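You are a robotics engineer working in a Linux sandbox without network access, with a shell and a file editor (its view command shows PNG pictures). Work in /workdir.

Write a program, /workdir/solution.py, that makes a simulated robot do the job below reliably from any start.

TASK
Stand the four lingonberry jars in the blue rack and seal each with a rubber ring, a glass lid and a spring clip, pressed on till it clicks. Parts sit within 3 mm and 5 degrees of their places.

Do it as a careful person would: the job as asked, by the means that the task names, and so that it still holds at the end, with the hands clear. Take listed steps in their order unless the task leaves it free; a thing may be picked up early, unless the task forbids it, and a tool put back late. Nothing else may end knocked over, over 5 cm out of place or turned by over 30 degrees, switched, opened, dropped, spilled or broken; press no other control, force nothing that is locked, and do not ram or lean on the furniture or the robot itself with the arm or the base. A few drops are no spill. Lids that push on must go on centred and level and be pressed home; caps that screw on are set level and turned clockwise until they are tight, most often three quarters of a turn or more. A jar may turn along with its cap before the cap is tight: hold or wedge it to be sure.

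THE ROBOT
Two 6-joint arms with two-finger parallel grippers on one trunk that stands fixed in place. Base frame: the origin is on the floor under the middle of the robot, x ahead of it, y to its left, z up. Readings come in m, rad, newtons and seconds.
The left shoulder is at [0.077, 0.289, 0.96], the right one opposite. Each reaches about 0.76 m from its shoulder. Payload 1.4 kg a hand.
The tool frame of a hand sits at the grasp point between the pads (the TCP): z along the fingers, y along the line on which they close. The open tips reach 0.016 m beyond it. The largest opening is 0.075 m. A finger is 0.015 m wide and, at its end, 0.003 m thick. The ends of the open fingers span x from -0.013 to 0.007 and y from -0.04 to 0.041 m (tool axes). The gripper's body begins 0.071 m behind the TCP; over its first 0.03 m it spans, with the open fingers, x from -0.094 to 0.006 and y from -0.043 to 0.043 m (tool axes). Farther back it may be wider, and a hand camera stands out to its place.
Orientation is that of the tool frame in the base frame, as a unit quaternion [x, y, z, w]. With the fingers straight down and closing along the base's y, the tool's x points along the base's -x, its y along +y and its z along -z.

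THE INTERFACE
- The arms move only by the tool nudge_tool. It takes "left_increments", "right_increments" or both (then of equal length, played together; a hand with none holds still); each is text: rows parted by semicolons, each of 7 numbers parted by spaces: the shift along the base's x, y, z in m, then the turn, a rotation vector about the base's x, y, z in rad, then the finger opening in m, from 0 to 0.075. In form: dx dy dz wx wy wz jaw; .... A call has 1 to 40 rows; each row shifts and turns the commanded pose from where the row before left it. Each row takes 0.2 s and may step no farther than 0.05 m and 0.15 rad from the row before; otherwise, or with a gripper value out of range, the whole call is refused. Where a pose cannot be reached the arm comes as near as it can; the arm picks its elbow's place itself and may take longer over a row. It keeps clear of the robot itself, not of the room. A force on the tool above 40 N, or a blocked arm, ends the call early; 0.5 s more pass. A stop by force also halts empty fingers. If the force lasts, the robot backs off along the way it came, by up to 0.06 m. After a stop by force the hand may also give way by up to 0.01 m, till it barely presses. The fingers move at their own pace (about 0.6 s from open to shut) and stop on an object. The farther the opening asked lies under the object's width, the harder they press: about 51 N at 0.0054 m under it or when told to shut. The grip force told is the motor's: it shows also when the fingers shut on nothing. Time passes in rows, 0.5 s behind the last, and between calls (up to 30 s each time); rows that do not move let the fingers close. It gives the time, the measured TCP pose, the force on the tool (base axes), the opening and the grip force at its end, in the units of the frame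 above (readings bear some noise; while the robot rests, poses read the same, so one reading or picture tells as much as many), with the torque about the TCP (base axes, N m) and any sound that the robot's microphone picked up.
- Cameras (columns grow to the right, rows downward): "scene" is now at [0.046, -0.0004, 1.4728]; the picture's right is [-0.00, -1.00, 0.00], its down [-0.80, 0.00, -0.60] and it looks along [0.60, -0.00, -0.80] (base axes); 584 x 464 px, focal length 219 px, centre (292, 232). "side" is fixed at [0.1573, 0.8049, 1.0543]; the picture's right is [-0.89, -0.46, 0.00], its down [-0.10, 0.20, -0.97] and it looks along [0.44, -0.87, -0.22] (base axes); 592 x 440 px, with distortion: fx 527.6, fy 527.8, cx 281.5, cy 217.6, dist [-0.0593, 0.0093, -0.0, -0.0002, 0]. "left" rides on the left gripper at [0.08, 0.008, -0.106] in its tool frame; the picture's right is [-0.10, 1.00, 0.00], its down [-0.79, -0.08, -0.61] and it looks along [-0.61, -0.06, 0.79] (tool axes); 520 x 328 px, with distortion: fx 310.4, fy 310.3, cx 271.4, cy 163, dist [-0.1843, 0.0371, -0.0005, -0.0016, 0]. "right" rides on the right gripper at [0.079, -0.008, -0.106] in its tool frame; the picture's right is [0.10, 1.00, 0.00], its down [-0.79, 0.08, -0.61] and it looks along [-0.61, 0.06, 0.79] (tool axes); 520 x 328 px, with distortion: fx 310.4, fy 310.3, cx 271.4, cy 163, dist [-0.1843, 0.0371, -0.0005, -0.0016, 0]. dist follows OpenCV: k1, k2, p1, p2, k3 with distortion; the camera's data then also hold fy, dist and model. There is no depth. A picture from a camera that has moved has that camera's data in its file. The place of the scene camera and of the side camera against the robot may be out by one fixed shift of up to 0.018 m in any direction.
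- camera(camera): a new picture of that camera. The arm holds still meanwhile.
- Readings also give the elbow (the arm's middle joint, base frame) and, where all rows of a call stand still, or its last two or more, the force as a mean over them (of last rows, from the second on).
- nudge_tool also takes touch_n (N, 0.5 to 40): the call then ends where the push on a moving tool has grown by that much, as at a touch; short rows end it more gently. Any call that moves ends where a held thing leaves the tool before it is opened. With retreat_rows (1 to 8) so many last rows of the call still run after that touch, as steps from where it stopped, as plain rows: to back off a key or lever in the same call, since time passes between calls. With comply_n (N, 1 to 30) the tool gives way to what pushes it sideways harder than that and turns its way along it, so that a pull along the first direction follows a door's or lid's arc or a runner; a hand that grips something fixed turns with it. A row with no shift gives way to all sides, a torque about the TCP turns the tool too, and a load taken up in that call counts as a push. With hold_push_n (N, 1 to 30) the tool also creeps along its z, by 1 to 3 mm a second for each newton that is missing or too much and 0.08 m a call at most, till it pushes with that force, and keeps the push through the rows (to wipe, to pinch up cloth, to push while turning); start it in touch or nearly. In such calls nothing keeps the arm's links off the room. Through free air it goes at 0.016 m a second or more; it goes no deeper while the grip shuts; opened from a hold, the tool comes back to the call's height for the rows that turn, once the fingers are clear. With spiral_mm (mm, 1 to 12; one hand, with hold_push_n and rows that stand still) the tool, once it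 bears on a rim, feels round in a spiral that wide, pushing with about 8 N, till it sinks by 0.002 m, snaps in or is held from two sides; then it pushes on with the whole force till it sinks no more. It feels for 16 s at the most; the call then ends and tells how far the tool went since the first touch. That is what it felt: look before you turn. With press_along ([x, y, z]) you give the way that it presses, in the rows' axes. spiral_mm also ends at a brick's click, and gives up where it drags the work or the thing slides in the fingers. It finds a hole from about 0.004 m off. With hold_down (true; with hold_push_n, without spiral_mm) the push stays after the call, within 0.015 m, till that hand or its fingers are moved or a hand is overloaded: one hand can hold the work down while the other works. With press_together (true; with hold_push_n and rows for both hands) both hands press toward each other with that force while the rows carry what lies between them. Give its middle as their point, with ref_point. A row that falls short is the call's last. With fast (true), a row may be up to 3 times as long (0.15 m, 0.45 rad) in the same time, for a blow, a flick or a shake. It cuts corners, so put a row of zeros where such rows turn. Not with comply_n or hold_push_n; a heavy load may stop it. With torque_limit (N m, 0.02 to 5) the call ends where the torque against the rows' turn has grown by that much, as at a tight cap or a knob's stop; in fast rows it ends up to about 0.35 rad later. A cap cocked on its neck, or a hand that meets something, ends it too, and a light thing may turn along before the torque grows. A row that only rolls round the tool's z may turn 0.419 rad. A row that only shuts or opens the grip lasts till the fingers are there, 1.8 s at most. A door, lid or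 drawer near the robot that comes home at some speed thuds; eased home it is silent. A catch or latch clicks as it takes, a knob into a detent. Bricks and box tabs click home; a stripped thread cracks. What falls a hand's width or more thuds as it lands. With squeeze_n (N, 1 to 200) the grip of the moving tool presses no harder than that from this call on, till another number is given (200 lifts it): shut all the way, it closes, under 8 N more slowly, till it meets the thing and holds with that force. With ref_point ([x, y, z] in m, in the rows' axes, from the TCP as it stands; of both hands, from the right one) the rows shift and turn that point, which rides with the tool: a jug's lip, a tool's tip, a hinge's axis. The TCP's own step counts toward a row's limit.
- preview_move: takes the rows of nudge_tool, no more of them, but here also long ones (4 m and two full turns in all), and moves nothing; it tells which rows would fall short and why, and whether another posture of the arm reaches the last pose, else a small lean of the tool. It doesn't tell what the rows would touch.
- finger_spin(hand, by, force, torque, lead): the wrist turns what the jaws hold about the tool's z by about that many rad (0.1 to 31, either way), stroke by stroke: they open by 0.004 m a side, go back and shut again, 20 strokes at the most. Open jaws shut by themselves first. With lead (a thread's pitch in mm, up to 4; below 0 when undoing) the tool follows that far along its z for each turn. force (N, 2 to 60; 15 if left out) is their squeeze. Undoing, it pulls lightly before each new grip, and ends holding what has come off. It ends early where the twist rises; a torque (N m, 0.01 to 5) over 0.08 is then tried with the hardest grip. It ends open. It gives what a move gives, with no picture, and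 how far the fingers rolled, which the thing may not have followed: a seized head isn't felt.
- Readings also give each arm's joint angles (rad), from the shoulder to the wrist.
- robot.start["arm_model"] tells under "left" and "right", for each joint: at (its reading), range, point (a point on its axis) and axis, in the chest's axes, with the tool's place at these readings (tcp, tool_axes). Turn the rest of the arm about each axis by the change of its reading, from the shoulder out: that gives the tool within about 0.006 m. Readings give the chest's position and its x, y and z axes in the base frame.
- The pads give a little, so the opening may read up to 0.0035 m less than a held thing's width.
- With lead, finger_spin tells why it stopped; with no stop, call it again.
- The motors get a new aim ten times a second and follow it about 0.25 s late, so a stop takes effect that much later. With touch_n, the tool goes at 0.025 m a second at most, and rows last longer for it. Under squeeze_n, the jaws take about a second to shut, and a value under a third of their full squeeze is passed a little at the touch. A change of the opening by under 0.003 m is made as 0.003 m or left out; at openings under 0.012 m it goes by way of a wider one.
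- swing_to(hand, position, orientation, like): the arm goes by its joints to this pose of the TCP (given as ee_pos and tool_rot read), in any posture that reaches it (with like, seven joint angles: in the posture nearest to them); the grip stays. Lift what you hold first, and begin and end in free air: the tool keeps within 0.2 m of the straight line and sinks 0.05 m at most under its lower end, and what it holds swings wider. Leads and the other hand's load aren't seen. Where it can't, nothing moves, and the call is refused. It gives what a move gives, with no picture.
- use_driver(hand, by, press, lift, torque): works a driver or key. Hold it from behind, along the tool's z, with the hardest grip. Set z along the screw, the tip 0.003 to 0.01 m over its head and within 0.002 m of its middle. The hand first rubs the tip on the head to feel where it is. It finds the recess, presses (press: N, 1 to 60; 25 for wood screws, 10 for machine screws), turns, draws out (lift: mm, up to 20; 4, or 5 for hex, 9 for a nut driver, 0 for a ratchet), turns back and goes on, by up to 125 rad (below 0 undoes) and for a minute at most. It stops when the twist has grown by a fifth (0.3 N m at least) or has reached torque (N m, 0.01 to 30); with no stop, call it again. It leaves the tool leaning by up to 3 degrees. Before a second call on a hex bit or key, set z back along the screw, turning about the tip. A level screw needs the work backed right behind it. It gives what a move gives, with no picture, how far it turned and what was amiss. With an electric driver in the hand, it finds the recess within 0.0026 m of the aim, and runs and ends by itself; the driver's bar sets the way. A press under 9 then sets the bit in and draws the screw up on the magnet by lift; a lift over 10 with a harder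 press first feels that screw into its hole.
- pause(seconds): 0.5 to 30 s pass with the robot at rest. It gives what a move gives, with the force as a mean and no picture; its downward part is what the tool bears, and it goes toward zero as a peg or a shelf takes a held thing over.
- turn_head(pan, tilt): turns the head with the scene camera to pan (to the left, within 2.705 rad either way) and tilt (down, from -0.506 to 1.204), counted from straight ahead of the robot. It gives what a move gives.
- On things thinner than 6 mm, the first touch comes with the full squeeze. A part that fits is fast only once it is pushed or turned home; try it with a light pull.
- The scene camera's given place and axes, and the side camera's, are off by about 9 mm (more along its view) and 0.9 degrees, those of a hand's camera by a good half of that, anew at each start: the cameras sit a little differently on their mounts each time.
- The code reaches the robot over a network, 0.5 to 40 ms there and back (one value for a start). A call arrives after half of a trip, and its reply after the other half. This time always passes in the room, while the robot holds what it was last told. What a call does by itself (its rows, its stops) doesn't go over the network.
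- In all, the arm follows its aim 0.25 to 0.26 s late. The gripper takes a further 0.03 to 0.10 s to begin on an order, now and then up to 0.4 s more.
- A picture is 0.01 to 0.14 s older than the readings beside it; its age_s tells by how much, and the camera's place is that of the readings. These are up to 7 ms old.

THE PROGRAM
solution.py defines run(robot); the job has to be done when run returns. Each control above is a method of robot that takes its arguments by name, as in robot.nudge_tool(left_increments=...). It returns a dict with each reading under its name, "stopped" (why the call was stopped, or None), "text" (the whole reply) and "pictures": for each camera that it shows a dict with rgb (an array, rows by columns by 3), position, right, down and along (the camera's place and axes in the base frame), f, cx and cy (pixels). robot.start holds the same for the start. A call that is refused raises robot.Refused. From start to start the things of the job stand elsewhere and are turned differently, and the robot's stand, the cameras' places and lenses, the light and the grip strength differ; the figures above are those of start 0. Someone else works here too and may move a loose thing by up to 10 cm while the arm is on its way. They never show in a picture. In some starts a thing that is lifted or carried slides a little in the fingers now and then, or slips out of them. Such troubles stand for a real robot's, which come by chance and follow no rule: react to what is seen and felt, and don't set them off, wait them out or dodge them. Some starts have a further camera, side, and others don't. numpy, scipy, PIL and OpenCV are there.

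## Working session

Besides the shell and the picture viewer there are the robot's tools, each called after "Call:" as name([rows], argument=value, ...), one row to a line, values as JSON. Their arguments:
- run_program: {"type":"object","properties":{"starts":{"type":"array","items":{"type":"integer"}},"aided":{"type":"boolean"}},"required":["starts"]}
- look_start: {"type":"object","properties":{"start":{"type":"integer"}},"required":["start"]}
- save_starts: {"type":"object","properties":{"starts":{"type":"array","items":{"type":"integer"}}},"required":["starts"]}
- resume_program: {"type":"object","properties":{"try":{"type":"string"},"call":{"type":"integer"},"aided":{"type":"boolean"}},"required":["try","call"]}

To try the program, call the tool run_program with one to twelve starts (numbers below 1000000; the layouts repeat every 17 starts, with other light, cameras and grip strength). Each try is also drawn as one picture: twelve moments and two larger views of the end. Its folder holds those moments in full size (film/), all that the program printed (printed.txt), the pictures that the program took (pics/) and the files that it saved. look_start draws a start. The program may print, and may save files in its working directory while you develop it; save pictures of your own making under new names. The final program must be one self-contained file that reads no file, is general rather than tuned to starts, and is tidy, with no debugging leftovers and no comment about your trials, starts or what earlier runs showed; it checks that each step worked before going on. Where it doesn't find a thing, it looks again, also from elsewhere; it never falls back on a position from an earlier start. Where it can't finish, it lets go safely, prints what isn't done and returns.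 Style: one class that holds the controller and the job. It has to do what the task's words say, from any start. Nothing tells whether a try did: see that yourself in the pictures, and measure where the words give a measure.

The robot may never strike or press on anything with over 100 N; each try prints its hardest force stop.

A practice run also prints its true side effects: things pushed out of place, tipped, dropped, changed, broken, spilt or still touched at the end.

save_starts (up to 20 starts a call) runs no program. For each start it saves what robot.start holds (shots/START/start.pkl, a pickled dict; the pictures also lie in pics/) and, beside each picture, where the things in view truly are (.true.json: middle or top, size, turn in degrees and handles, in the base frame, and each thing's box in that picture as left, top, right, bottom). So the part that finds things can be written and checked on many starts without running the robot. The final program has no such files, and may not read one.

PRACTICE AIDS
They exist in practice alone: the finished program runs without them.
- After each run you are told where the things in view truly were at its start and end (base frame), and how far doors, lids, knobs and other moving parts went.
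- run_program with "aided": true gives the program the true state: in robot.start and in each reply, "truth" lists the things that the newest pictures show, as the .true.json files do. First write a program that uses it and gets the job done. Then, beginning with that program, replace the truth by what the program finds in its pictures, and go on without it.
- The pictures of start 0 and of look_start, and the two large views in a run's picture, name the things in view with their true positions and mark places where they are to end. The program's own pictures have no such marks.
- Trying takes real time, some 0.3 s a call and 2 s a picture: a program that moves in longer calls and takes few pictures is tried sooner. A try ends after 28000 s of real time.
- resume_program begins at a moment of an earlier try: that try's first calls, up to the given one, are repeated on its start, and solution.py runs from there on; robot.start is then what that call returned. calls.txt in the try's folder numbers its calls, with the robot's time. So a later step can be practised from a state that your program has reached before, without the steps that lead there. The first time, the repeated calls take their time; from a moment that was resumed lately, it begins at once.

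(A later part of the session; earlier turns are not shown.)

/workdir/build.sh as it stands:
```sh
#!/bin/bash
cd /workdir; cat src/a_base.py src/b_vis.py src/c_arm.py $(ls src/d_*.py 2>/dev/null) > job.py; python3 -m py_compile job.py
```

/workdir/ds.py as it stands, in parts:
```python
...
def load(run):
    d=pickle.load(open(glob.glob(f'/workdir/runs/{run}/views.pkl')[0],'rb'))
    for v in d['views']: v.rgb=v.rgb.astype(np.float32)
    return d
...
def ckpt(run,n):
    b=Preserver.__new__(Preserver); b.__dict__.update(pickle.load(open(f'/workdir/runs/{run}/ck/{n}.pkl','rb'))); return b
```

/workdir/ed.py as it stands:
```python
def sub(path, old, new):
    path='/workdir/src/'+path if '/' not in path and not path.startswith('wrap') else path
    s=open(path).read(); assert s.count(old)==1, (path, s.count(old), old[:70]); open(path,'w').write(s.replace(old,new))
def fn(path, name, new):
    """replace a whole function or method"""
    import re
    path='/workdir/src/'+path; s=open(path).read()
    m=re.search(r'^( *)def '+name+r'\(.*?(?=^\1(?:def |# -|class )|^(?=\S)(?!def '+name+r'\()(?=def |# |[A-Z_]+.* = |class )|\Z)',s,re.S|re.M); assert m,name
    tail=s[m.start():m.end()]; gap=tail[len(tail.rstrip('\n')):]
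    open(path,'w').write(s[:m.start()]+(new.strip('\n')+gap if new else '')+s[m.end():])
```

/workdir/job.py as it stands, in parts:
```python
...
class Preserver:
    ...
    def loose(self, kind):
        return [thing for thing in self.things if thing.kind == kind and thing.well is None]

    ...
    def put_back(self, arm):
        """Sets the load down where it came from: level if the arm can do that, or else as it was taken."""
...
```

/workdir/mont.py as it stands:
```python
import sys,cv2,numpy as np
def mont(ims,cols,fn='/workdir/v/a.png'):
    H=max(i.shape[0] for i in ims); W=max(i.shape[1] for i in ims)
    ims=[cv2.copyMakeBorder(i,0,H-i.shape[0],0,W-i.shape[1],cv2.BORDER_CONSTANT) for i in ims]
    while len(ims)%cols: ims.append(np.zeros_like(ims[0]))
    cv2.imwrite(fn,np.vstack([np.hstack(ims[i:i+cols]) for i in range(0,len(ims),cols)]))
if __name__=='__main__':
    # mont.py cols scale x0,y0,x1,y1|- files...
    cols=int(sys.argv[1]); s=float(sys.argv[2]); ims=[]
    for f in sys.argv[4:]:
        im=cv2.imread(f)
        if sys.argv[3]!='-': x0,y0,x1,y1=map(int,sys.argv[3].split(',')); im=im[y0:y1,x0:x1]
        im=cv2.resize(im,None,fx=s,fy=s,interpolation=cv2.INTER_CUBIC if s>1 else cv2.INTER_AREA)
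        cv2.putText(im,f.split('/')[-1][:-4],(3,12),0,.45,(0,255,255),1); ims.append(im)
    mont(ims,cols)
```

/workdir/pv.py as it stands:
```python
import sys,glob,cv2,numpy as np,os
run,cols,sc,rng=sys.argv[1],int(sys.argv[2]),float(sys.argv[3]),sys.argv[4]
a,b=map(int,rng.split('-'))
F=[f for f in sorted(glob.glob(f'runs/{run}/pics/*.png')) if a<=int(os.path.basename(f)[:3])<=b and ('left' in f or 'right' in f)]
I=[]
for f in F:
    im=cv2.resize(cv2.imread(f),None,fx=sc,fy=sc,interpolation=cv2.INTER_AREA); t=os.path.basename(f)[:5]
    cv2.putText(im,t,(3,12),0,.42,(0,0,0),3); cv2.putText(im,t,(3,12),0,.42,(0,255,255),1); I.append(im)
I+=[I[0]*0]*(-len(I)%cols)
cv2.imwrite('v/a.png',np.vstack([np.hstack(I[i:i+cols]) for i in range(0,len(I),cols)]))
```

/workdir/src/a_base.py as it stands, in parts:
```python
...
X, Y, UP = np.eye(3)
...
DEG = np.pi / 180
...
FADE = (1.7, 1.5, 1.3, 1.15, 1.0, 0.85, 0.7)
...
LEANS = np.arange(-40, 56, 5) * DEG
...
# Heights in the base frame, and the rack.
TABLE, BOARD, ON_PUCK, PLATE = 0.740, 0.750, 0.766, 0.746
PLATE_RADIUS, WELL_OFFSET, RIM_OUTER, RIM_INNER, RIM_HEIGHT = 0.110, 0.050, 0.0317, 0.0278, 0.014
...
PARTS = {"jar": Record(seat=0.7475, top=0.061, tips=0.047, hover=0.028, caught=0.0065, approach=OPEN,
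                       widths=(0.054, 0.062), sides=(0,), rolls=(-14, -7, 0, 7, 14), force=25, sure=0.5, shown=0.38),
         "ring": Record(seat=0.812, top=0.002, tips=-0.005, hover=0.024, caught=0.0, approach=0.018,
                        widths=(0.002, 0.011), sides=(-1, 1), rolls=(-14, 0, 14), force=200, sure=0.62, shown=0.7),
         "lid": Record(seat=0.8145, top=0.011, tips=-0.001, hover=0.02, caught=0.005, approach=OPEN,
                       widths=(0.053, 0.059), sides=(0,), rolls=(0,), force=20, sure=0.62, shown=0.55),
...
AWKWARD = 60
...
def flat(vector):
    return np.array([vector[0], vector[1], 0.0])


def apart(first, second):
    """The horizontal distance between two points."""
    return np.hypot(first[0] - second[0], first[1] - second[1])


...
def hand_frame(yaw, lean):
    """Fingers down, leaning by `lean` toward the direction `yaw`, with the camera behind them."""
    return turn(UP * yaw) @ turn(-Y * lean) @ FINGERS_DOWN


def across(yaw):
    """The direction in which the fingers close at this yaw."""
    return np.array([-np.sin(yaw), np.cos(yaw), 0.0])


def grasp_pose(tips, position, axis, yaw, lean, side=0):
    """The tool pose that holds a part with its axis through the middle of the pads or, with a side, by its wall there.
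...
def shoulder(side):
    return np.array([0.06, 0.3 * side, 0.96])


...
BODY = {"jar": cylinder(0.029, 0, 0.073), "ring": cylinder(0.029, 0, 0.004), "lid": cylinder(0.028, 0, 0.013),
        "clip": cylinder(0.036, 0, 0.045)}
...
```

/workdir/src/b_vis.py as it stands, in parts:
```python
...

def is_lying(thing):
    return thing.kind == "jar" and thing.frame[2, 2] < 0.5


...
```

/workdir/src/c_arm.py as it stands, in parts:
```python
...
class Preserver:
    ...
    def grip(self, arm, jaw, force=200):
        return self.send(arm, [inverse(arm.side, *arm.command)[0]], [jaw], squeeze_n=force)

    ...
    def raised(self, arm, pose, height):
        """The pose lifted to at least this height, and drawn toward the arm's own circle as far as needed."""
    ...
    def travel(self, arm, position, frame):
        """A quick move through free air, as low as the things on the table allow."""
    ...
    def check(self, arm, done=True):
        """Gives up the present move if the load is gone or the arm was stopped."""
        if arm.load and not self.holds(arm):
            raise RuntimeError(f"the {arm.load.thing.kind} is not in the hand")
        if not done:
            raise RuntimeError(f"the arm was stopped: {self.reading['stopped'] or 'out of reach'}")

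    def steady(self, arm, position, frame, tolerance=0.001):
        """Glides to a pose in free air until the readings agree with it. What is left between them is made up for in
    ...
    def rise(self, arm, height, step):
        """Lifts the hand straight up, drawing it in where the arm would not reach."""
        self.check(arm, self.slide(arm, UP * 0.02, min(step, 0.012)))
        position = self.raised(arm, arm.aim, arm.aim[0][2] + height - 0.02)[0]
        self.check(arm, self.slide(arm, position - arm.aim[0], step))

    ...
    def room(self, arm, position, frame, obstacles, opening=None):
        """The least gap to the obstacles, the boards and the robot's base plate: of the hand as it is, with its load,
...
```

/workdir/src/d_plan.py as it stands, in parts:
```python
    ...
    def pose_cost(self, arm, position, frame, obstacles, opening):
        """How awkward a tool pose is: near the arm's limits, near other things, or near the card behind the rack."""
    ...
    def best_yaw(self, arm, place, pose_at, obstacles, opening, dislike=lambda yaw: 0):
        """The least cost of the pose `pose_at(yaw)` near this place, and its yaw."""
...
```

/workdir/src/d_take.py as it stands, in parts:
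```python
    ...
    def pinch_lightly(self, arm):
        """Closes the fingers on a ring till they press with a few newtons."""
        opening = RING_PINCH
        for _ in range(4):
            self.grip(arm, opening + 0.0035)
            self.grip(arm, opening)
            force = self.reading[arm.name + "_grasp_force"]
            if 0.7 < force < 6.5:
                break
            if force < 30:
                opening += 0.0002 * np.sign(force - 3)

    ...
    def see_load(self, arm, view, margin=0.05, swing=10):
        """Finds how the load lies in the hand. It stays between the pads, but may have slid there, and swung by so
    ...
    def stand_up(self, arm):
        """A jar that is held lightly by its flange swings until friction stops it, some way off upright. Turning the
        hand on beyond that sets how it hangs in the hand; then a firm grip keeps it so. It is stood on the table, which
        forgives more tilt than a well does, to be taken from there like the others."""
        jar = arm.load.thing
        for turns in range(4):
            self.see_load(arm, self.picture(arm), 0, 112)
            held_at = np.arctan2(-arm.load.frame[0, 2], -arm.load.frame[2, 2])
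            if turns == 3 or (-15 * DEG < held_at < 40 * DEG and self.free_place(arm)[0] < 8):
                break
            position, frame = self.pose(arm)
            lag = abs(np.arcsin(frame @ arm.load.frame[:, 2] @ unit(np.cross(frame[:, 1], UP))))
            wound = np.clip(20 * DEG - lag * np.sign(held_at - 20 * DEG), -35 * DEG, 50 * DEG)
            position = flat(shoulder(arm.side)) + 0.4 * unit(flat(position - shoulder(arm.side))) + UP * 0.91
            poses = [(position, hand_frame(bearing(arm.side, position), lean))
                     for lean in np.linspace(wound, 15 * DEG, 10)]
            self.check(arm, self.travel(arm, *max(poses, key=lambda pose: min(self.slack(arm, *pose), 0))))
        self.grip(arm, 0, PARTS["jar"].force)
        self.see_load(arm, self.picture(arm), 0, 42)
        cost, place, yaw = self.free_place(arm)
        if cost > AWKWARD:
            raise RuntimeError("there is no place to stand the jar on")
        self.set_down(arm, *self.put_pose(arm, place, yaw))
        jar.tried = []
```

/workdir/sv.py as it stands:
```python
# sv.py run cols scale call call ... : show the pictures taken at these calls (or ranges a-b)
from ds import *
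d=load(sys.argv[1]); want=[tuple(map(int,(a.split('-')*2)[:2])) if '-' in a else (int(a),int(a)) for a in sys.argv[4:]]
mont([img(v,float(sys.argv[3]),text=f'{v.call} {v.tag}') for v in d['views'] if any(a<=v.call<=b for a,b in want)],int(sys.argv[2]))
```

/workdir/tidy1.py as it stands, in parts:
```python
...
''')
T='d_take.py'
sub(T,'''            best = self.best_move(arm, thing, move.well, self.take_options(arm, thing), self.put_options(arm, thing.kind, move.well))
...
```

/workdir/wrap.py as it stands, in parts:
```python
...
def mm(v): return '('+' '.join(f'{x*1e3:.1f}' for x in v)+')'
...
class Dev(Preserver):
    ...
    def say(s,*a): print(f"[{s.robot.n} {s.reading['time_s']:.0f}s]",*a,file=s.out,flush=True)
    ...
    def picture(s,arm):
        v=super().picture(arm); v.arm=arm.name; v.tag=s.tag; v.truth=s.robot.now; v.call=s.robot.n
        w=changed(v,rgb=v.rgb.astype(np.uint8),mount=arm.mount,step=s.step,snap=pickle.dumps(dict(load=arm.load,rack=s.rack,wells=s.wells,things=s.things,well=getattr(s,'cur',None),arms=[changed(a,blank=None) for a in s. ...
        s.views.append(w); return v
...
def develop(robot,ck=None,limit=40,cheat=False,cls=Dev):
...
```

```bash
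cd /workdir && ls runs | sed 's/_start.*//' | sort | uniq -c | tail -22 | tr '\n' ';'; echo; for r in 06 07 08; do grep -H "not in the hand" runs/${r}*/printed.txt runs/${r}*/out.txt 2>/dev/null | sed 's/runs\///; s/\/[a-z]*.txt:/ /' ; done | awk '{print $1, $(NF-5)}' | uniq -c
```

```text
      6 060;      1 061;      1 062;      6 063;      1 064;      1 065;      1 066;      6 067;      1 068;      6 069;      1 070;      1 071;      6 072;      6 073;     12 074;     12 075;      1 076;      1 077;      1 078;     12 079;      6 080;     12 081;
      1 060_start40 jar
      4 060_start44 ring
      1 060_start54 lid
      1 060_start58 jar
      1 063_start20 jar
      1 063_start75 jar
      1 067_start101 jar
      2 072_start203 jar
      1 072_start216 jar
      1 072_start216 lid
      1 073_start204 lid
      1 073_start209 jar
      1 073_start210 lid
      2 073_start210 clip
      1 079_start1004 lid
      1 079_start1008 jar
      1 074_start306 jar
      1 074_start316 jar
      2 075_start250019 jar
      1 081_start2005 lid
      1 080_start1012 jar
```

```bash
cd /workdir && cat ds.py; ls runs/080*; ls runs/080*/ck | head -5; python3 pv.py 081_start2005 5 0.5 690-790
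```

```text
import sys,glob; sys.path.insert(0,'/workdir')
from wrap import *
from mont import mont
def load(run):
    d=pickle.load(open(glob.glob(f'/workdir/runs/{run}/views.pkl')[0],'rb'))
    for v in d['views']: v.rgb=v.rgb.astype(np.float32)
    return d
def img(v,s=1,crop=None,sets=(),text=''):
    im=cv2.resize(v.rgb[...,::-1].astype(np.uint8),None,fx=s,fy=s,interpolation=cv2.INTER_CUBIC if s>1 else cv2.INTER_AREA)
    for uv,col in sets:
        for p in uv:
            if np.all(np.abs(p)<3000): cv2.circle(im,(int(round((p[0]+.5)*s-.5)),int(round((p[1]+.5)*s-.5))),1 if s>=2 else 0,col,-1)
    if crop is not None:
        x0,y0,x1,y1=[int(c*s) for c in crop]; im=cv2.copyMakeBorder(im,2000,2000,2000,2000,0)[y0+2000:y1+2000,x0+2000:x1+2000].copy()
    if text: cv2.putText(im,text,(3,12),0,.42,(0,0,0),3); cv2.putText(im,text,(3,12),0,.42,(0,255,255),1)
    return im
RUNS=['031_start2','031_start5']+[f'033_start{s}' for s in(4,7,9,13,14,16)]
def world(d):
    """truth -> model world, by the rack"""
    t=[t for v in d['views'] for t in v.truth if 'rack' in t['name']][0]
    y=turn_between(np.eye(3),d['rack'].frame)[2]-t['yaw']*DEG; y=(y+np.pi/4)%(np.pi/2)-np.pi/4; R=turn(UP*y)
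    return lambda c: R@(np.array(c)-flat(t['centre']))+flat(d['rack'].position)
def closeups(kind):
    for r in RUNS:
        d=load(r); W=world(d)
        for v in d['views']:
            if isinstance(v.tag,dict) and KIND[v.tag['name']]==kind: yield r,v,v.tag,W(v.tag['centre'])
def box(v,c,half):
    u=project(v,c); return (u[0]-half,u[1]-half,u[0]+half,u[1]+half)
def rect(v,o,ex,ey,half=.05,s=8):
    a=np.arange(-half*1000*s,half*1000*s)/s/1000; P=o+a[None,:,None]*ex-a[:,None,None]*ey
    im=cv2.remap(v.rgb,project(v,P).astype(np.float32),None,cv2.INTER_CUBIC); im=np.clip(im/np.percentile(im,97),0,1)**.9*255; im=im[...,::-1].astype(np.uint8).copy(); n=len(a)
    for k in range(-int(half*100),int(half*100)+1):
        u=int(n/2+k*10*s); cv2.line(im,(u,0),(u,8),(0,0,0)); cv2.line(im,(0,u),(8,u),(0,0,0)); cv2.putText(im,str(k*10),(u-8,20),0,.35,(0,0,0)); cv2.putText(im,str(-k*10),(10,u+4),0,.35,(0,0,0))
        for j in range(-int(half*100),int(half*100)+1): cv2.circle(im,(u,int(n/2+j*10*s)),1,(255,255,0),-1)
    return im
HT={'jar':.0365,'ring':.0015,'lid':.0065,'clip':.0225}
def draw(v,f,s=1.5,half=78,text='',outline=None):
    px,_=template(v,outline or OUTLINE[f.kind],f.position,f.frame)
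    return img(v,s,box(v,f.position+f.frame[:,2]*HT[f.kind],half),[(px,(255,255,0))],text)
def state(d,v,after=False):
    V=d['views']; i=[k for k,w in enumerate(V) if w is v][0]
    s=pickle.loads((V[min(i+1,len(V)-1)] if after else v).snap)
    b=Preserver.__new__(Preserver); b.things=s['things']; b.pegs=[]; b.rack=s['rack']; b.wells=s['wells']; b.arms=[changed(a,load=None) for a in d['arms']]
    arm=[a for a in b.arms if a.name==v.arm][0]; arm.load=s['load']; arm.mount=v.mount
    return b,arm,s['well']
def ckpt(run,n):
    b=Preserver.__new__(Preserver); b.__dict__.update(pickle.load(open(f'/workdir/runs/{run}/ck/{n}.pkl','rb'))); return b
runs/080_start1007:
calls.txt
ck
film
film.png
out.txt
pics
printed.txt
solution.py
views.pkl

runs/080_start1012:
calls.txt
ck
film
film.png
out.txt
pics
printed.txt
solution.py
views.pkl

runs/080_start1013:
calls.txt
ck
film
film.png
out.txt
pics
printed.txt
solution.py
views.pkl

runs/080_start1014:
calls.txt
ck
film
film.png
out.txt
pics
printed.txt
solution.py
views.pkl

runs/080_start1015:
calls.txt
ck
film
film.png
out.txt
pics
printed.txt
solution.py
views.pkl

runs/080_start1016:
calls.txt
ck
film
film.png
out.txt
pics
printed.txt
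solution.py
views.pkl
runs/080_start1007/ck:
114.pkl
143.pkl
174.pkl
200.pkl
```

View /workdir/v/a.png

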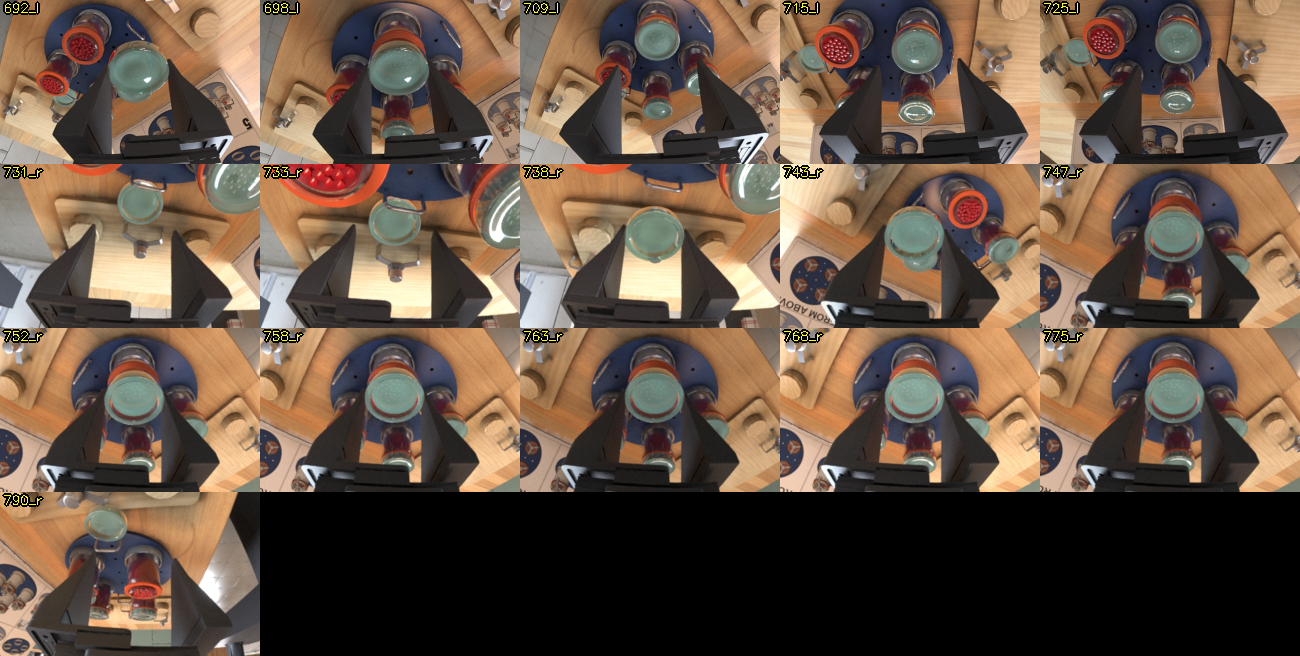

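```bash
cd /workdir
python3 - <<'E'
from ed import *
sub('a_base.py','TABLE, BOARD, ON_PUCK, PLATE = 0.740, 0.750, 0.766, 0.746','TABLE, BOARD, ON_PUCK, PEG_TOP, PLATE = 0.740, 0.750, 0.766, 0.7705, 0.746')
s=open('src/d_plan.py').read()
s+='''
    def stroke(self, arm, peg, yaw, lean):
        """The poses that draw a lid over a peg, low edge first, and then bring the hand upright round it."""
        way = np.cross(across(yaw), UP) * np.sign(held_at(arm.load) - lean)
        middle = arm.load.position + arm.load.frame @ BODY["lid"].mean(0)
        steps = (-0.058, hand_frame(yaw, lean)), (0.018, hand_frame(yaw, lean)), (0.018, hand_frame(yaw, 10 * DEG))
        return [(flat(peg) + way * along + UP * (PEG_TOP + 0.013) - frame @ middle, frame) for along, frame in steps]

    def best_stroke(self, arm):
        """The cost and the poses of the best stroke. The steeper the lid hangs, the more easily it swings."""
        def rest(poses):
            crowded = self.room(arm, *poses[0], obstacles) < 0.004
            return 1e4 * crowded + sum(self.pose_cost(arm, *pose, obstacles, opening) for pose in poses[1:])

        obstacles, opening, options = self.obstacles(), self.opening(arm), [(np.inf, None)]
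        for peg, lean in product(self.pegs, LEANS):
            too_flat = 60 * DEG - abs(lean - held_at(arm.load))
            if too_flat < 22 * DEG:
                cost, yaw = self.best_yaw(arm, peg, lambda yaw: self.stroke(arm, peg, yaw, lean)[0], obstacles, opening,
                                          lambda yaw: rest(self.stroke(arm, peg, yaw, lean)))
                options.append((cost + (too_flat / (8 * DEG)) ** 2, self.stroke(arm, peg, yaw, lean)))
        return min(options, key=lambda option: option[0])
'''
open('src/d_plan.py','w').write(s)
sub('b_vis.py','def is_lying(thing):','''def held_at(load):
    """The lean of the hand at which its load is level."""
    return np.arctan2(-load.frame[0, 2], -load.frame[2, 2])


def is_lying(thing):''')
sub('d_take.py','''            held_at = np.arctan2(-arm.load.frame[0, 2], -arm.load.frame[2, 2])
            if turns == 3 or (-15 * DEG < held_at < 40 * DEG and''','''            if turns == 3 or (-15 * DEG < held_at(arm.load) < 40 * DEG and''')
sub('d_take.py','np.sign(held_at - 20 * DEG)','np.sign(held_at(arm.load) - 20 * DEG)')
E
./build.sh; cat > t82.py <<'E'
from ds import *
import re
seen=set()
for d in sorted(glob.glob('runs/0[5-8]*_start*'),reverse=True):
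    if not os.path.exists(d+'/out.txt'): continue
    lay=int(d.split('start')[1])%17
    steps=re.findall(r'\[(\d+) \d+s\] === step \d+ lid .*?s (left|right) .*? lean (-?\d+)',open(d+'/out.txt').read())
    if lay in seen or len(steps)<4 or not os.path.exists(d+f'/ck/{steps[0][0]}.pkl'): continue
    seen.add(lay); row=[]
    for n,name,lean in steps[:4]:
        b=ckpt(d[5:],n); arm=[a for a in b.arms if a.name==name][0]
        b.reading={name+'_gripper_width':.055}; arm.jaw=.055
        if not hasattr(b,'pegs'): break
        lid=min(b.loose('lid'),key=lambda t:apart(t.position,shoulder(arm.side)))
        p,f=grasp_pose(-.001,lid.position,UP,0,int(lean)*DEG)
        arm.load=Record(thing=lid,position=(lid.position-p)@f,frame=f.T)
        t=time.time(); c,P=b.best_stroke(arm)
        L=P and np.arctan2(P[0][1][2,0]*-1,-P[0][1][2,2])/DEG
        row.append(f'{name[0]}{lean}->{L if L is None else round(L)} c{c:.0f}')
    print(d[5:],lay,len(b.pegs),row,f'{time.time()-t:.1f}s')
E
python3 t82.py
```

```text
080_start1016 13 4 ['l25->-30 c4', 'l10->-40 c7', 'r20->-40 c5', 'r10->-40 c7'] 0.3s
080_start1015 12 4 ['l10->-40 c6', 'l25->-35 c4', 'r25->-35 c4', 'r5->55 c6'] 0.3s
080_start1014 11 4 ['r10->-40 c8', 'r10->-40 c7', 'l20->-35 c5', 'l10->-40 c7'] 0.3s
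080_start1013 10 4 ['l35->-25 c5', 'l20->-35 c6', 'r20->-35 c5', 'r35->-25 c3'] 0.4s
080_start1012 9 4 ['r10->55 c8', 'r40->-20 c3', 'l20->-20 c13', 'l45->-5 c5'] 0.4s
080_start1007 4 4 ['r25->-30 c3', 'r15->-40 c5', 'l30->-30 c5', 'l5->55 c8'] 0.3s
075_start90455 15 4 ['r15->-40 c5', 'l35->-25 c4', 'l10->-40 c7', 'r40->-15 c4'] 0.3s
075_start888881 2 4 ['l20->-35 c5', 'l10->-40 c7', 'r10->55 c8', 'r40->-20 c4'] 0.3s
075_start5001 3 4 ['l15->-40 c5', 'l-5->50 c4', 'r10->-40 c7', 'r25->-35 c5'] 0.3s
075_start250019 0 4 ['r20->-40 c5', 'r10->-40 c7', 'l20->-40 c5', 'l40->-20 c4'] 0.3s
074_start322 16 4 ['l25->-35 c5', 'l-15->45 c3', 'r35->-25 c4', 'r30->-30 c4'] 0.4s
074_start320 14 4 ['r20->-35 c5', 'r10->-40 c7', 'l15->-40 c6', 'l40->-20 c4'] 0.3s
074_start314 8 4 ['l10->-40 c7', 'l10->-40 c7', 'r15->-35 c8', 'r10->55 c8'] 0.3s
074_start313 7 4 ['r20->-30 c7', 'r15->-40 c9', 'l25->-25 c7', 'l20->-30 c9'] 0.2s
074_start311 5 4 ['l20->-35 c5', 'l10->-40 c8', 'r15->-35 c6', 'r5->55 c7'] 0.3s
067_start23 6 4 ['l25->-35 c5', 'l10->-40 c7', 'r10->-40 c7', 'r5->55 c7'] 0.3s
067_start103 1 4 ['r20->-35 c5', 'r5->55 c7', 'l10->55 c8', 'l10->55 c8'] 0.3s
```

```bash
cd /workdir && cat >> src/d_take.py <<'E'

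    def turn_over(self, arm):
        """A lid that is held lightly swings between the pads as it is drawn over a peg, and ends its other side up."""
        cost, poses = self.best_stroke(arm)
        if cost > AWKWARD:
            raise RuntimeError("there is no room to turn the lid over")
        self.check(arm, self.travel(arm, *self.raised(arm, poses[0], poses[0][0][2] + 0.03)))
        self.steady(arm, *poses[0], 0.002)
        self.grip(arm, 0, 5)
        for pose in poses[1:]:
            self.check(arm, self.glide(arm, *pose, fade=()))
        self.grip(arm, 0, PARTS["lid"].force)
        load, level = arm.load, self.pose(arm)[1].T
        load.position, load.frame = load.position + (load.frame - level) @ BODY["lid"].mean(0), level
        self.rise(arm, 0.05, 0.02)
        self.see_load(arm, self.picture(arm), 0, 42)
E
./build.sh; grep "=== step" runs/080_start1013/out.txt | grep lid; cat > flip.py <<'E'
"""test subclass: turns each lid over a number of times before it is put"""
from wrap import *
class Flip(Dev):
    times=2; film=False
    def glide(s,arm,p,f=None,step=.005,fade=FADE):
        if s.film and s.tag=='flip' and fade==() and np.linalg.norm(p-arm.aim[0])>.05:
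            a=arm.aim[0].copy(); s.picture(arm)
            for k in (.25,.5,.75,1):
                ok=super().glide(arm,a+(p-a)*k,f,step,()); s.picture(arm); s.say('   lag',mm(s.pose(arm)[0]-arm.aim[0]),s.opening(arm),s.reading[arm.name+'_grasp_force'],[(t['centre'],t['tilt']) for t in s.robot.now if 'lid' in t['name'] and apart(t['centre'],s.pose(arm)[0])<.03])
                if not ok: break
            return ok
        return super().glide(arm,p,f,step,fade)
    def turn_over(s,arm):
        s.tag='flip'; c,P=s.best_stroke(arm); s.say(' TURN cost',round(c,1),'held',round(held_at(arm.load)/DEG),'lean',P and round(np.arctan2(-P[0][1][2,0],-P[0][1][2,2])/DEG))
        super().turn_over(arm); s.say('   after',[(t['centre'],t['tilt']) for t in s.robot.now if 'lid' in t['name'] and apart(t['centre'],s.pose(arm)[0])<.03])
    def put(s,arm,well):
        if arm.load.thing.kind=='lid':
            for _ in range(s.times): s.turn_over(arm)
        return super().put(arm,well)
E
cat rs.sh
```

```text
[492 752s] === step 11 lid known 4 plan 1.0s left [0.478 0.316 0.749] tilt 4.3 cost 1.9 lean 35 yaw -13 side 0
[524 801s] === step 12 lid known 3 plan 0.9s left [0.58  0.224 0.741] tilt 2.9 cost 0.4 lean 20 yaw -8 side 0
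[551 841s] === step 13 lid known 2 plan 0.6s right [ 0.53  -0.518  0.74 ] tilt 1.0 cost 0.4 lean 20 yaw -25 side 0
[581 887s] === step 14 lid known 1 plan 0.3s right [ 0.665 -0.33   0.74 ] tilt 3.8 cost 2.9 lean 35 yaw -18 side 0
#!/bin/bash
# rs.sh run call limit [run call limit ...] : resume harness, checkpoint chosen by the start number
D="{"; while [ $# -gt 0 ]; do D="$D'${1##*start}':('/workdir/runs/$1/ck/$2.pkl',$3),"; shift 3; done; D="$D}"
sed "s#develop(robot,limit=34)#develop(robot,*$D[os.getcwd().split('start')[-1]])#" harness.py > solution.py
```

```bash
cd /workdir && cat > rf.sh <<'E'
#!/bin/bash
# rf.sh run call limit film times : resume with the Flip subclass
cat > solution.py <<X
import os; os.environ['OMP_NUM_THREADS']=os.environ['OPENBLAS_NUM_THREADS']='1'
import sys; sys.path.insert(0,'/workdir')
from flip import *
Flip.film=$4; Flip.times=$5
def run(robot): develop(robot,'/workdir/runs/$1/ck/$2.pkl',$3,cls=Flip)
X
E
chmod +x rf.sh; ./rf.sh 080_start1013 492 12 True 2
```

```text
(no output)
```

Call:
resume_program(try="080_start1013", call=492, aided=true)

```text
start 1013: the program ran to its end; ended at 992 s after 160 calls; force stops 0; side effects: none; picture: runs/082_start1013/film.png
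truly, at the start (base frame, m): preserving rack middle [0.501, -0.092, 0.759], turned -90.0 degrees; lingonberry jar middle [0.6, 0.308, 0.786], turned 125.0 degrees; rubber ring middle [0.561, 0.094, 0.767], turned -92.0 degrees; glass lid middle [0.583, 0.22, 0.756], turned -175.0 degrees; lingonberry jar middle [0.632, -0.501, 0.776], turned 30.0 degrees; rubber ring middle [0.56, -0.3, 0.767], turned -90.0 degrees; glass lid middle [0.525, -0.515, 0.756], turned -146.0 degrees; lingonberry jar middle [0.392, 0.331, 0.786], turned -118.0 degrees; rubber ring middle [0.391, 0.099, 0.767], turned -92.0 degrees; glass lid middle [0.484, 0.31, 0.756], turned 165.0 degrees; lingonberry jar middle [0.391, -0.613, 0.768], turned 9.0 degrees; rubber ring middle [0.39, -0.3, 0.767], turned -90.0 degrees; glass lid middle [0.667, -0.332, 0.746], turned -102.0 degrees; spring clip middle [0.483, 0.096, 0.772], turned -92.0 degrees; spring clip middle [0.541, -0.395, 0.772], turned 105.0 degrees; spring clip middle [0.462, 0.203, 0.772], turned -26.0 degrees
truly, at the end (base frame, m): preserving rack middle [0.501, -0.092, 0.759], turned -90.0 degrees; lingonberry jar middle [0.551, -0.042, 0.784], turned 90.0 degrees; rubber ring middle [0.452, -0.04, 0.813], turned -121.0 degrees; glass lid middle [0.58, 0.226, 0.756], turned 89.0 degrees; lingonberry jar middle [0.551, -0.142, 0.784], turned 67.0 degrees; rubber ring middle [0.551, -0.042, 0.813], turned -48.0 degrees; glass lid middle [0.524, -0.516, 0.756], turned -147.0 degrees; lingonberry jar middle [0.452, -0.041, 0.784], turned -166.0 degrees; rubber ring middle [0.55, -0.142, 0.813], turned -111.0 degrees; glass lid middle [0.488, 0.308, 0.756], turned -20.0 degrees; lingonberry jar middle [0.451, -0.141,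 0.784], turned 175.0 degrees; rubber ring middle [0.451, -0.141, 0.813], turned -62.0 degrees; glass lid middle [0.667, -0.332, 0.746], turned -102.0 degrees; spring clip middle [0.483, 0.097, 0.772], turned -91.0 degrees; spring clip middle [0.541, -0.396, 0.772], turned 105.0 degrees; spring clip middle [0.461, 0.203, 0.772], turned -25.0 degrees
```

```bash
cd /workdir && cut -c1-200 runs/082_start1013/out.txt
```

```text
[492 752s] === step 11 lid known 4 plan 1.1s left [0.478 0.316 0.749] tilt 4.3 cost 1.9 lean 35 yaw -13 side 0
[496 759s]  seen [0.4789 0.3172 0.7499] tilt 0.1 score 0.59 ([0.484, 0.311, 0.756], 0)
[500 764s]  again (5.1 -3.5 0.0)
[502 769s]  in err (-2.1 -0.9 -0.8)
[506 773s]  load (5.2 -0.0 21.1) d (0.1 -0.0 4.6) pitch 33.8 roll -0.2 score 0.60/0.15 w 0.0554
[506 773s]  TURN cost 3.8 held 34 lean -25
[513 785s]    lag (1.3 3.1 1.8) 0.0557 7.8 [([0.406, 0.139, 0.784], 60)]
[515 786s]    lag (2.9 9.3 5.8) 0.0557 7.7 [([0.403, 0.129, 0.788], 77)]
[517 788s]    lag (3.3 8.9 6.1) 0.0557 7.0 [([0.398, 0.11, 0.789], 122)]
[519 790s]    lag (4.0 1.7 5.8) 0.0554 6.1 [([0.394, 0.084, 0.788], 154)]
[524 794s]  load (2.9 0.1 21.2) d (0.3 0.1 -1.0) pitch -12.2 roll 0.5 score 0.91/0.20 w 0.0548
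[524 794s]    after [([0.39, 0.084, 0.835], 160)]
[524 794s]  TURN cost 3.6 held -12 lean 45
[532 806s]    lag (1.4 -4.0 4.0) 0.0551 6.7 [([0.404, 0.057, 0.791], 123)]
[534 808s]    lag (7.3 -7.8 10.0) 0.0551 7.4 [([0.405, 0.071, 0.797], 121)]
[536 809s]    lag (9.2 -7.1 9.6) 0.0551 7.4 [([0.403, 0.091, 0.797], 121)]
[538 811s]    lag (3.0 -2.4 4.0) 0.0551 7.3 [([0.392, 0.115, 0.791], 123)]
[543 816s]  load (2.5 0.1 21.2) d (-3.0 -0.0 0.1) pitch -13.2 roll 0.0 score 0.85/0.32 w 0.0548
[543 816s]    after [([0.391, 0.114, 0.836], 158)]
[543 816s] TROUBLE the lid can't be brought to its place as it lies in the hand
[549 826s]  SET DOWN lid [0.486 0.313 0.763] tilt 0.3 lean 13 calls 6
[549 826s] === step 12 lid known 4 plan 1.0s left [0.58  0.224 0.741] tilt 2.9 cost 0.4 lean 20 yaw -8 side 0
[553 833s]  seen [0.5801 0.226  0.7496] tilt 0.0 score 0.69 ([0.582, 0.222, 0.756], 0)
[555 837s]  again (2.1 -0.1 0.0)
[556 840s]  in err (-0.3 -0.5 0.9)
[560 844s]  load (7.4 0.3 20.3) d (2.1 0.3 3.0) pitch 20.3 roll -1.4 score 0.75/0.21 w 0.0554
[560 844s]  TURN cost 4.8 held 20 lean -35
[567 855s]    lag (1.4 2.4 0.5) 0.0557 7.2 [([0.406, 0.139, 0.781], 55)]
[569 857s]    lag (3.8 6.1 4.7) 0.0557 6.9 [([0.403, 0.126, 0.785], 88)]
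[571 858s]    lag (4.2 6.0 4.6) 0.0554 5.5 [([0.399, 0.108, 0.785], 140)]
[573 860s]    lag (2.9 1.0 4.5) 0.0554 5.3 [([0.392, 0.084, 0.785], 162)]
[578 865s]  load (8.0 0.1 18.5) d (1.9 -0.1 -2.1) pitch -5.4 roll 0.1 score 0.92/0.36 w 0.0548
[578 865s]    after [([0.389, 0.086, 0.834], 166)]
[578 865s]  TURN cost 4.0 held -5 lean 50
[586 877s]    lag (2.5 -3.6 3.0) 0.0551 8.0 [([0.405, 0.057, 0.789], 124)]
[588 879s]    lag (5.3 -7.4 9.7) 0.0551 7.7 [([0.403, 0.071, 0.797], 122)]
[590 880s]    lag (6.4 -5.8 9.4) 0.0551 7.7 [([0.4, 0.092, 0.797], 122)]
[592 882s]    lag (8.8 -5.8 9.4) 0.0551 7.4 [([0.398, 0.11, 0.797], 122)]
[597 887s]  load (7.3 -0.2 19.4) d (-2.6 -0.2 1.0) pitch -7.7 roll 0.4 score 0.84/0.38 w 0.0548
[597 887s]    after [([0.392, 0.113, 0.835], 163)]
[601 894s]  load (7.3 -0.2 19.4) d (0.6 0.1 -0.9) pitch -6.6 roll 0.2 score 0.88/0.88 w 0.0548
[601 894s]  jar ('(1.8 -0.5 0.7)', 0.84)
[605 899s]  load (7.3 -0.2 19.4) d (-1.7 0.2 2.7) pitch -21.1 roll 0.7 score 0.85/0.82 w 0.0548
[605 899s]  jar ('(1.8 -1.5 0.6)', 0.71)
[609 909s]  lower False load off seat (0.6 -0.3 8.3)
[612 912s]  load (6.0 -0.0 21.0) d (-1.2 0.1 1.6) pitch -18.9 roll 1.4 score 0.90/0.78 w 0.0548
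[612 912s]  jar ('(2.3 -0.4 0.4)', 0.71)
[616 922s]  lower False load off seat (3.1 -2.5 10.7)
[619 925s]  load (5.9 -0.3 20.5) d (-0.1 -0.3 -0.5) pitch -21.5 roll 2.3 score 0.83/0.75 w 0.0548
[619 925s]  jar ('(3.5 0.2 -0.2)', 0.61)
[623 935s]  lower False load off seat (-0.5 -4.7 10.9)
[626 938s]  load (6.8 -0.3 18.4) d (1.0 0.1 -2.1) pitch -16.2 roll 1.9 score 0.81/0.67 w 0.0548
[626 938s]  jar None
[628 943s]  lower False load off seat (6.7 -0.7 11.5)
[631 946s]  load (6.8 -0.3 18.4) d (-1.0 -0.0 1.1) pitch -22.7 roll 1.6 score 0.73/0.83 w 0.0548
[631 946s]  jar ('(5.4 0.9 -0.2)', 0.49)
[633 951s]  lower False load off seat (4.1 -4.5 11.6)
[636 954s]  load (6.8 -0.3 18.4) d (-1.5 -0.1 1.4) pitch -19.8 roll 0.9 score 0.77/0.74 w 0.0548
[636 954s]  jar ('(5.4 2.5 -0.2)', 0.53)
[640 964s]  lower False load off seat (2.0 1.3 10.7)
[641 965s] TROUBLE the lid doesn't go down onto its seat
[652 992s]  SET DOWN lid [0.583 0.225 0.751] tilt 0.7 lean 16 calls 11
[652 992s] === step 13 lid known 4 plan 1.2s left [0.486 0.313 0.763] tilt 0.3 cost 2.1 lean 35 yaw -43 side 0
[652 992s] LIMIT
[652 992s] stacks [2, 2, 2, 2]
[652 992s] real 344
```

```bash
cd /workdir && python3 sv.py 082_start1013 5 0.52 506-543 578 597-606
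```

```text
(no output)
```

View /workdir/v/a.png

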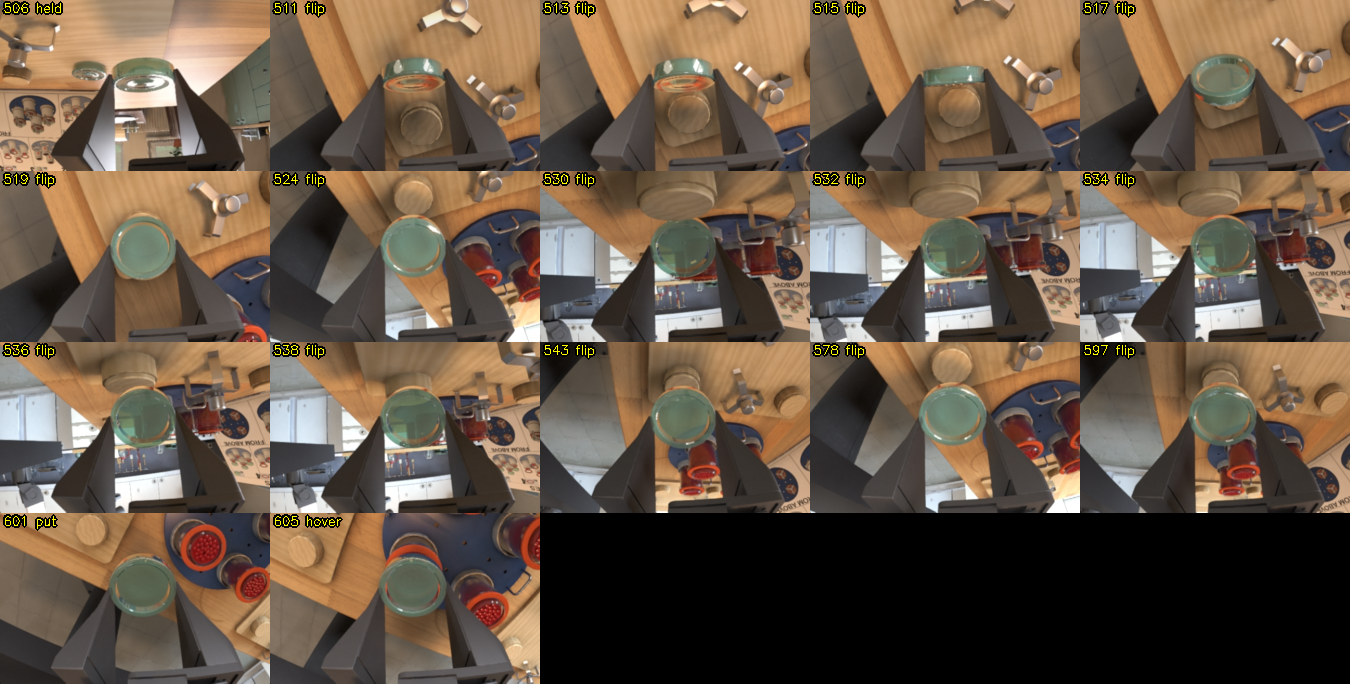

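```bash
cd /workdir && python3 - <<'E'
from ed import *
fn('d_plan.py','stroke','''
    def stroke(self, arm, peg, yaw, lean):
        """The poses that draw a lid over a peg, low edge first, and then bring the hand upright round it."""
        way = np.cross(across(yaw), UP) * np.sign(held_at(arm.load) - lean)
        middle = arm.load.position + arm.load.frame @ BODY["lid"].mean(0)
        steps = (-0.058, 0.009, lean), (0.018, 0.002, lean), (0.018, 0.004, 20 * DEG)
        return [(flat(peg) + way * along + UP * (PEG_TOP + height) - hand_frame(yaw, lean) @ middle,
                 hand_frame(yaw, lean)) for along, height, lean in steps]
''')
sub('d_take.py','''        self.grip(arm, 0, 5)
        for pose''','''        self.grip(arm, 0, 3)
        for pose''')
E
./build.sh
cat > flip.py <<'E'
"""test subclass: turns each lid over and sets it down instead of putting it"""
from wrap import *
class Flip(Dev):
    times=2; film=False; leans=[]
    def lid(s,arm): return [(t['centre'],t['tilt']) for t in s.robot.now if 'lid' in t['name'] and apart(t['centre'],s.pose(arm)[0])<.035]
    def glide(s,arm,p,f=None,step=.005,fade=FADE):
        if s.film and s.tag=='flip' and fade==() and np.linalg.norm(p-arm.aim[0])>.05:
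            a=arm.aim[0].copy(); s.picture(arm); s.say('   start',s.lid(arm))
            for k in (.25,.5,.75,1):
                ok=super().glide(arm,a+(p-a)*k,f,step,()); s.picture(arm); s.say('   lag',mm(s.pose(arm)[0]-arm.aim[0]),s.opening(arm),s.reading[arm.name+'_grasp_force'],s.lid(arm))
                if not ok: break
            return ok
        return super().glide(arm,p,f,step,fade)
    def best_move(s,arm,thing,well,takes,puts):
        if s.leans and thing.kind=='lid':
            want=s.leans[s.step%len(s.leans)]*DEG
            takes=[(c+(( l-want)/(4*DEG))**2*.5,y) for (c,y),l in zip(takes,LEANS)]; puts=[(0,0)]*len(puts)
        return super().best_move(arm,thing,well,takes,puts)
    def turn_over(s,arm):
        s.tag='flip'; c,P=s.best_stroke(arm); s.say(' TURN cost',round(c,1),'held',round(held_at(arm.load)/DEG),'lean',P and round(np.arctan2(-P[0][1][2,0],-P[0][1][2,2])/DEG),'before',s.lid(arm))
        super().turn_over(arm); s.say('   after',s.lid(arm))
    def put(s,arm,well):
        if arm.load.thing.kind!='lid': return super().put(arm,well)
        s.turn_over(arm); s.tag='back'; s.put_back(arm)
E
cat > rf.sh <<'E'
#!/bin/bash
# rf.sh run call limit film leans : resume with the Flip subclass
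cat > solution.py <<X
import os; os.environ['OMP_NUM_THREADS']=os.environ['OPENBLAS_NUM_THREADS']='1'
import sys; sys.path.insert(0,'/workdir')
from flip import *
Flip.film=$4; Flip.leans=$5
def run(robot): develop(robot,'/workdir/runs/$1/ck/$2.pkl',$3,cls=Flip)
X
E
./rf.sh 082_start1013 652 17 True "[0,20,-10,10,30]"
```

```text
(no output)
```

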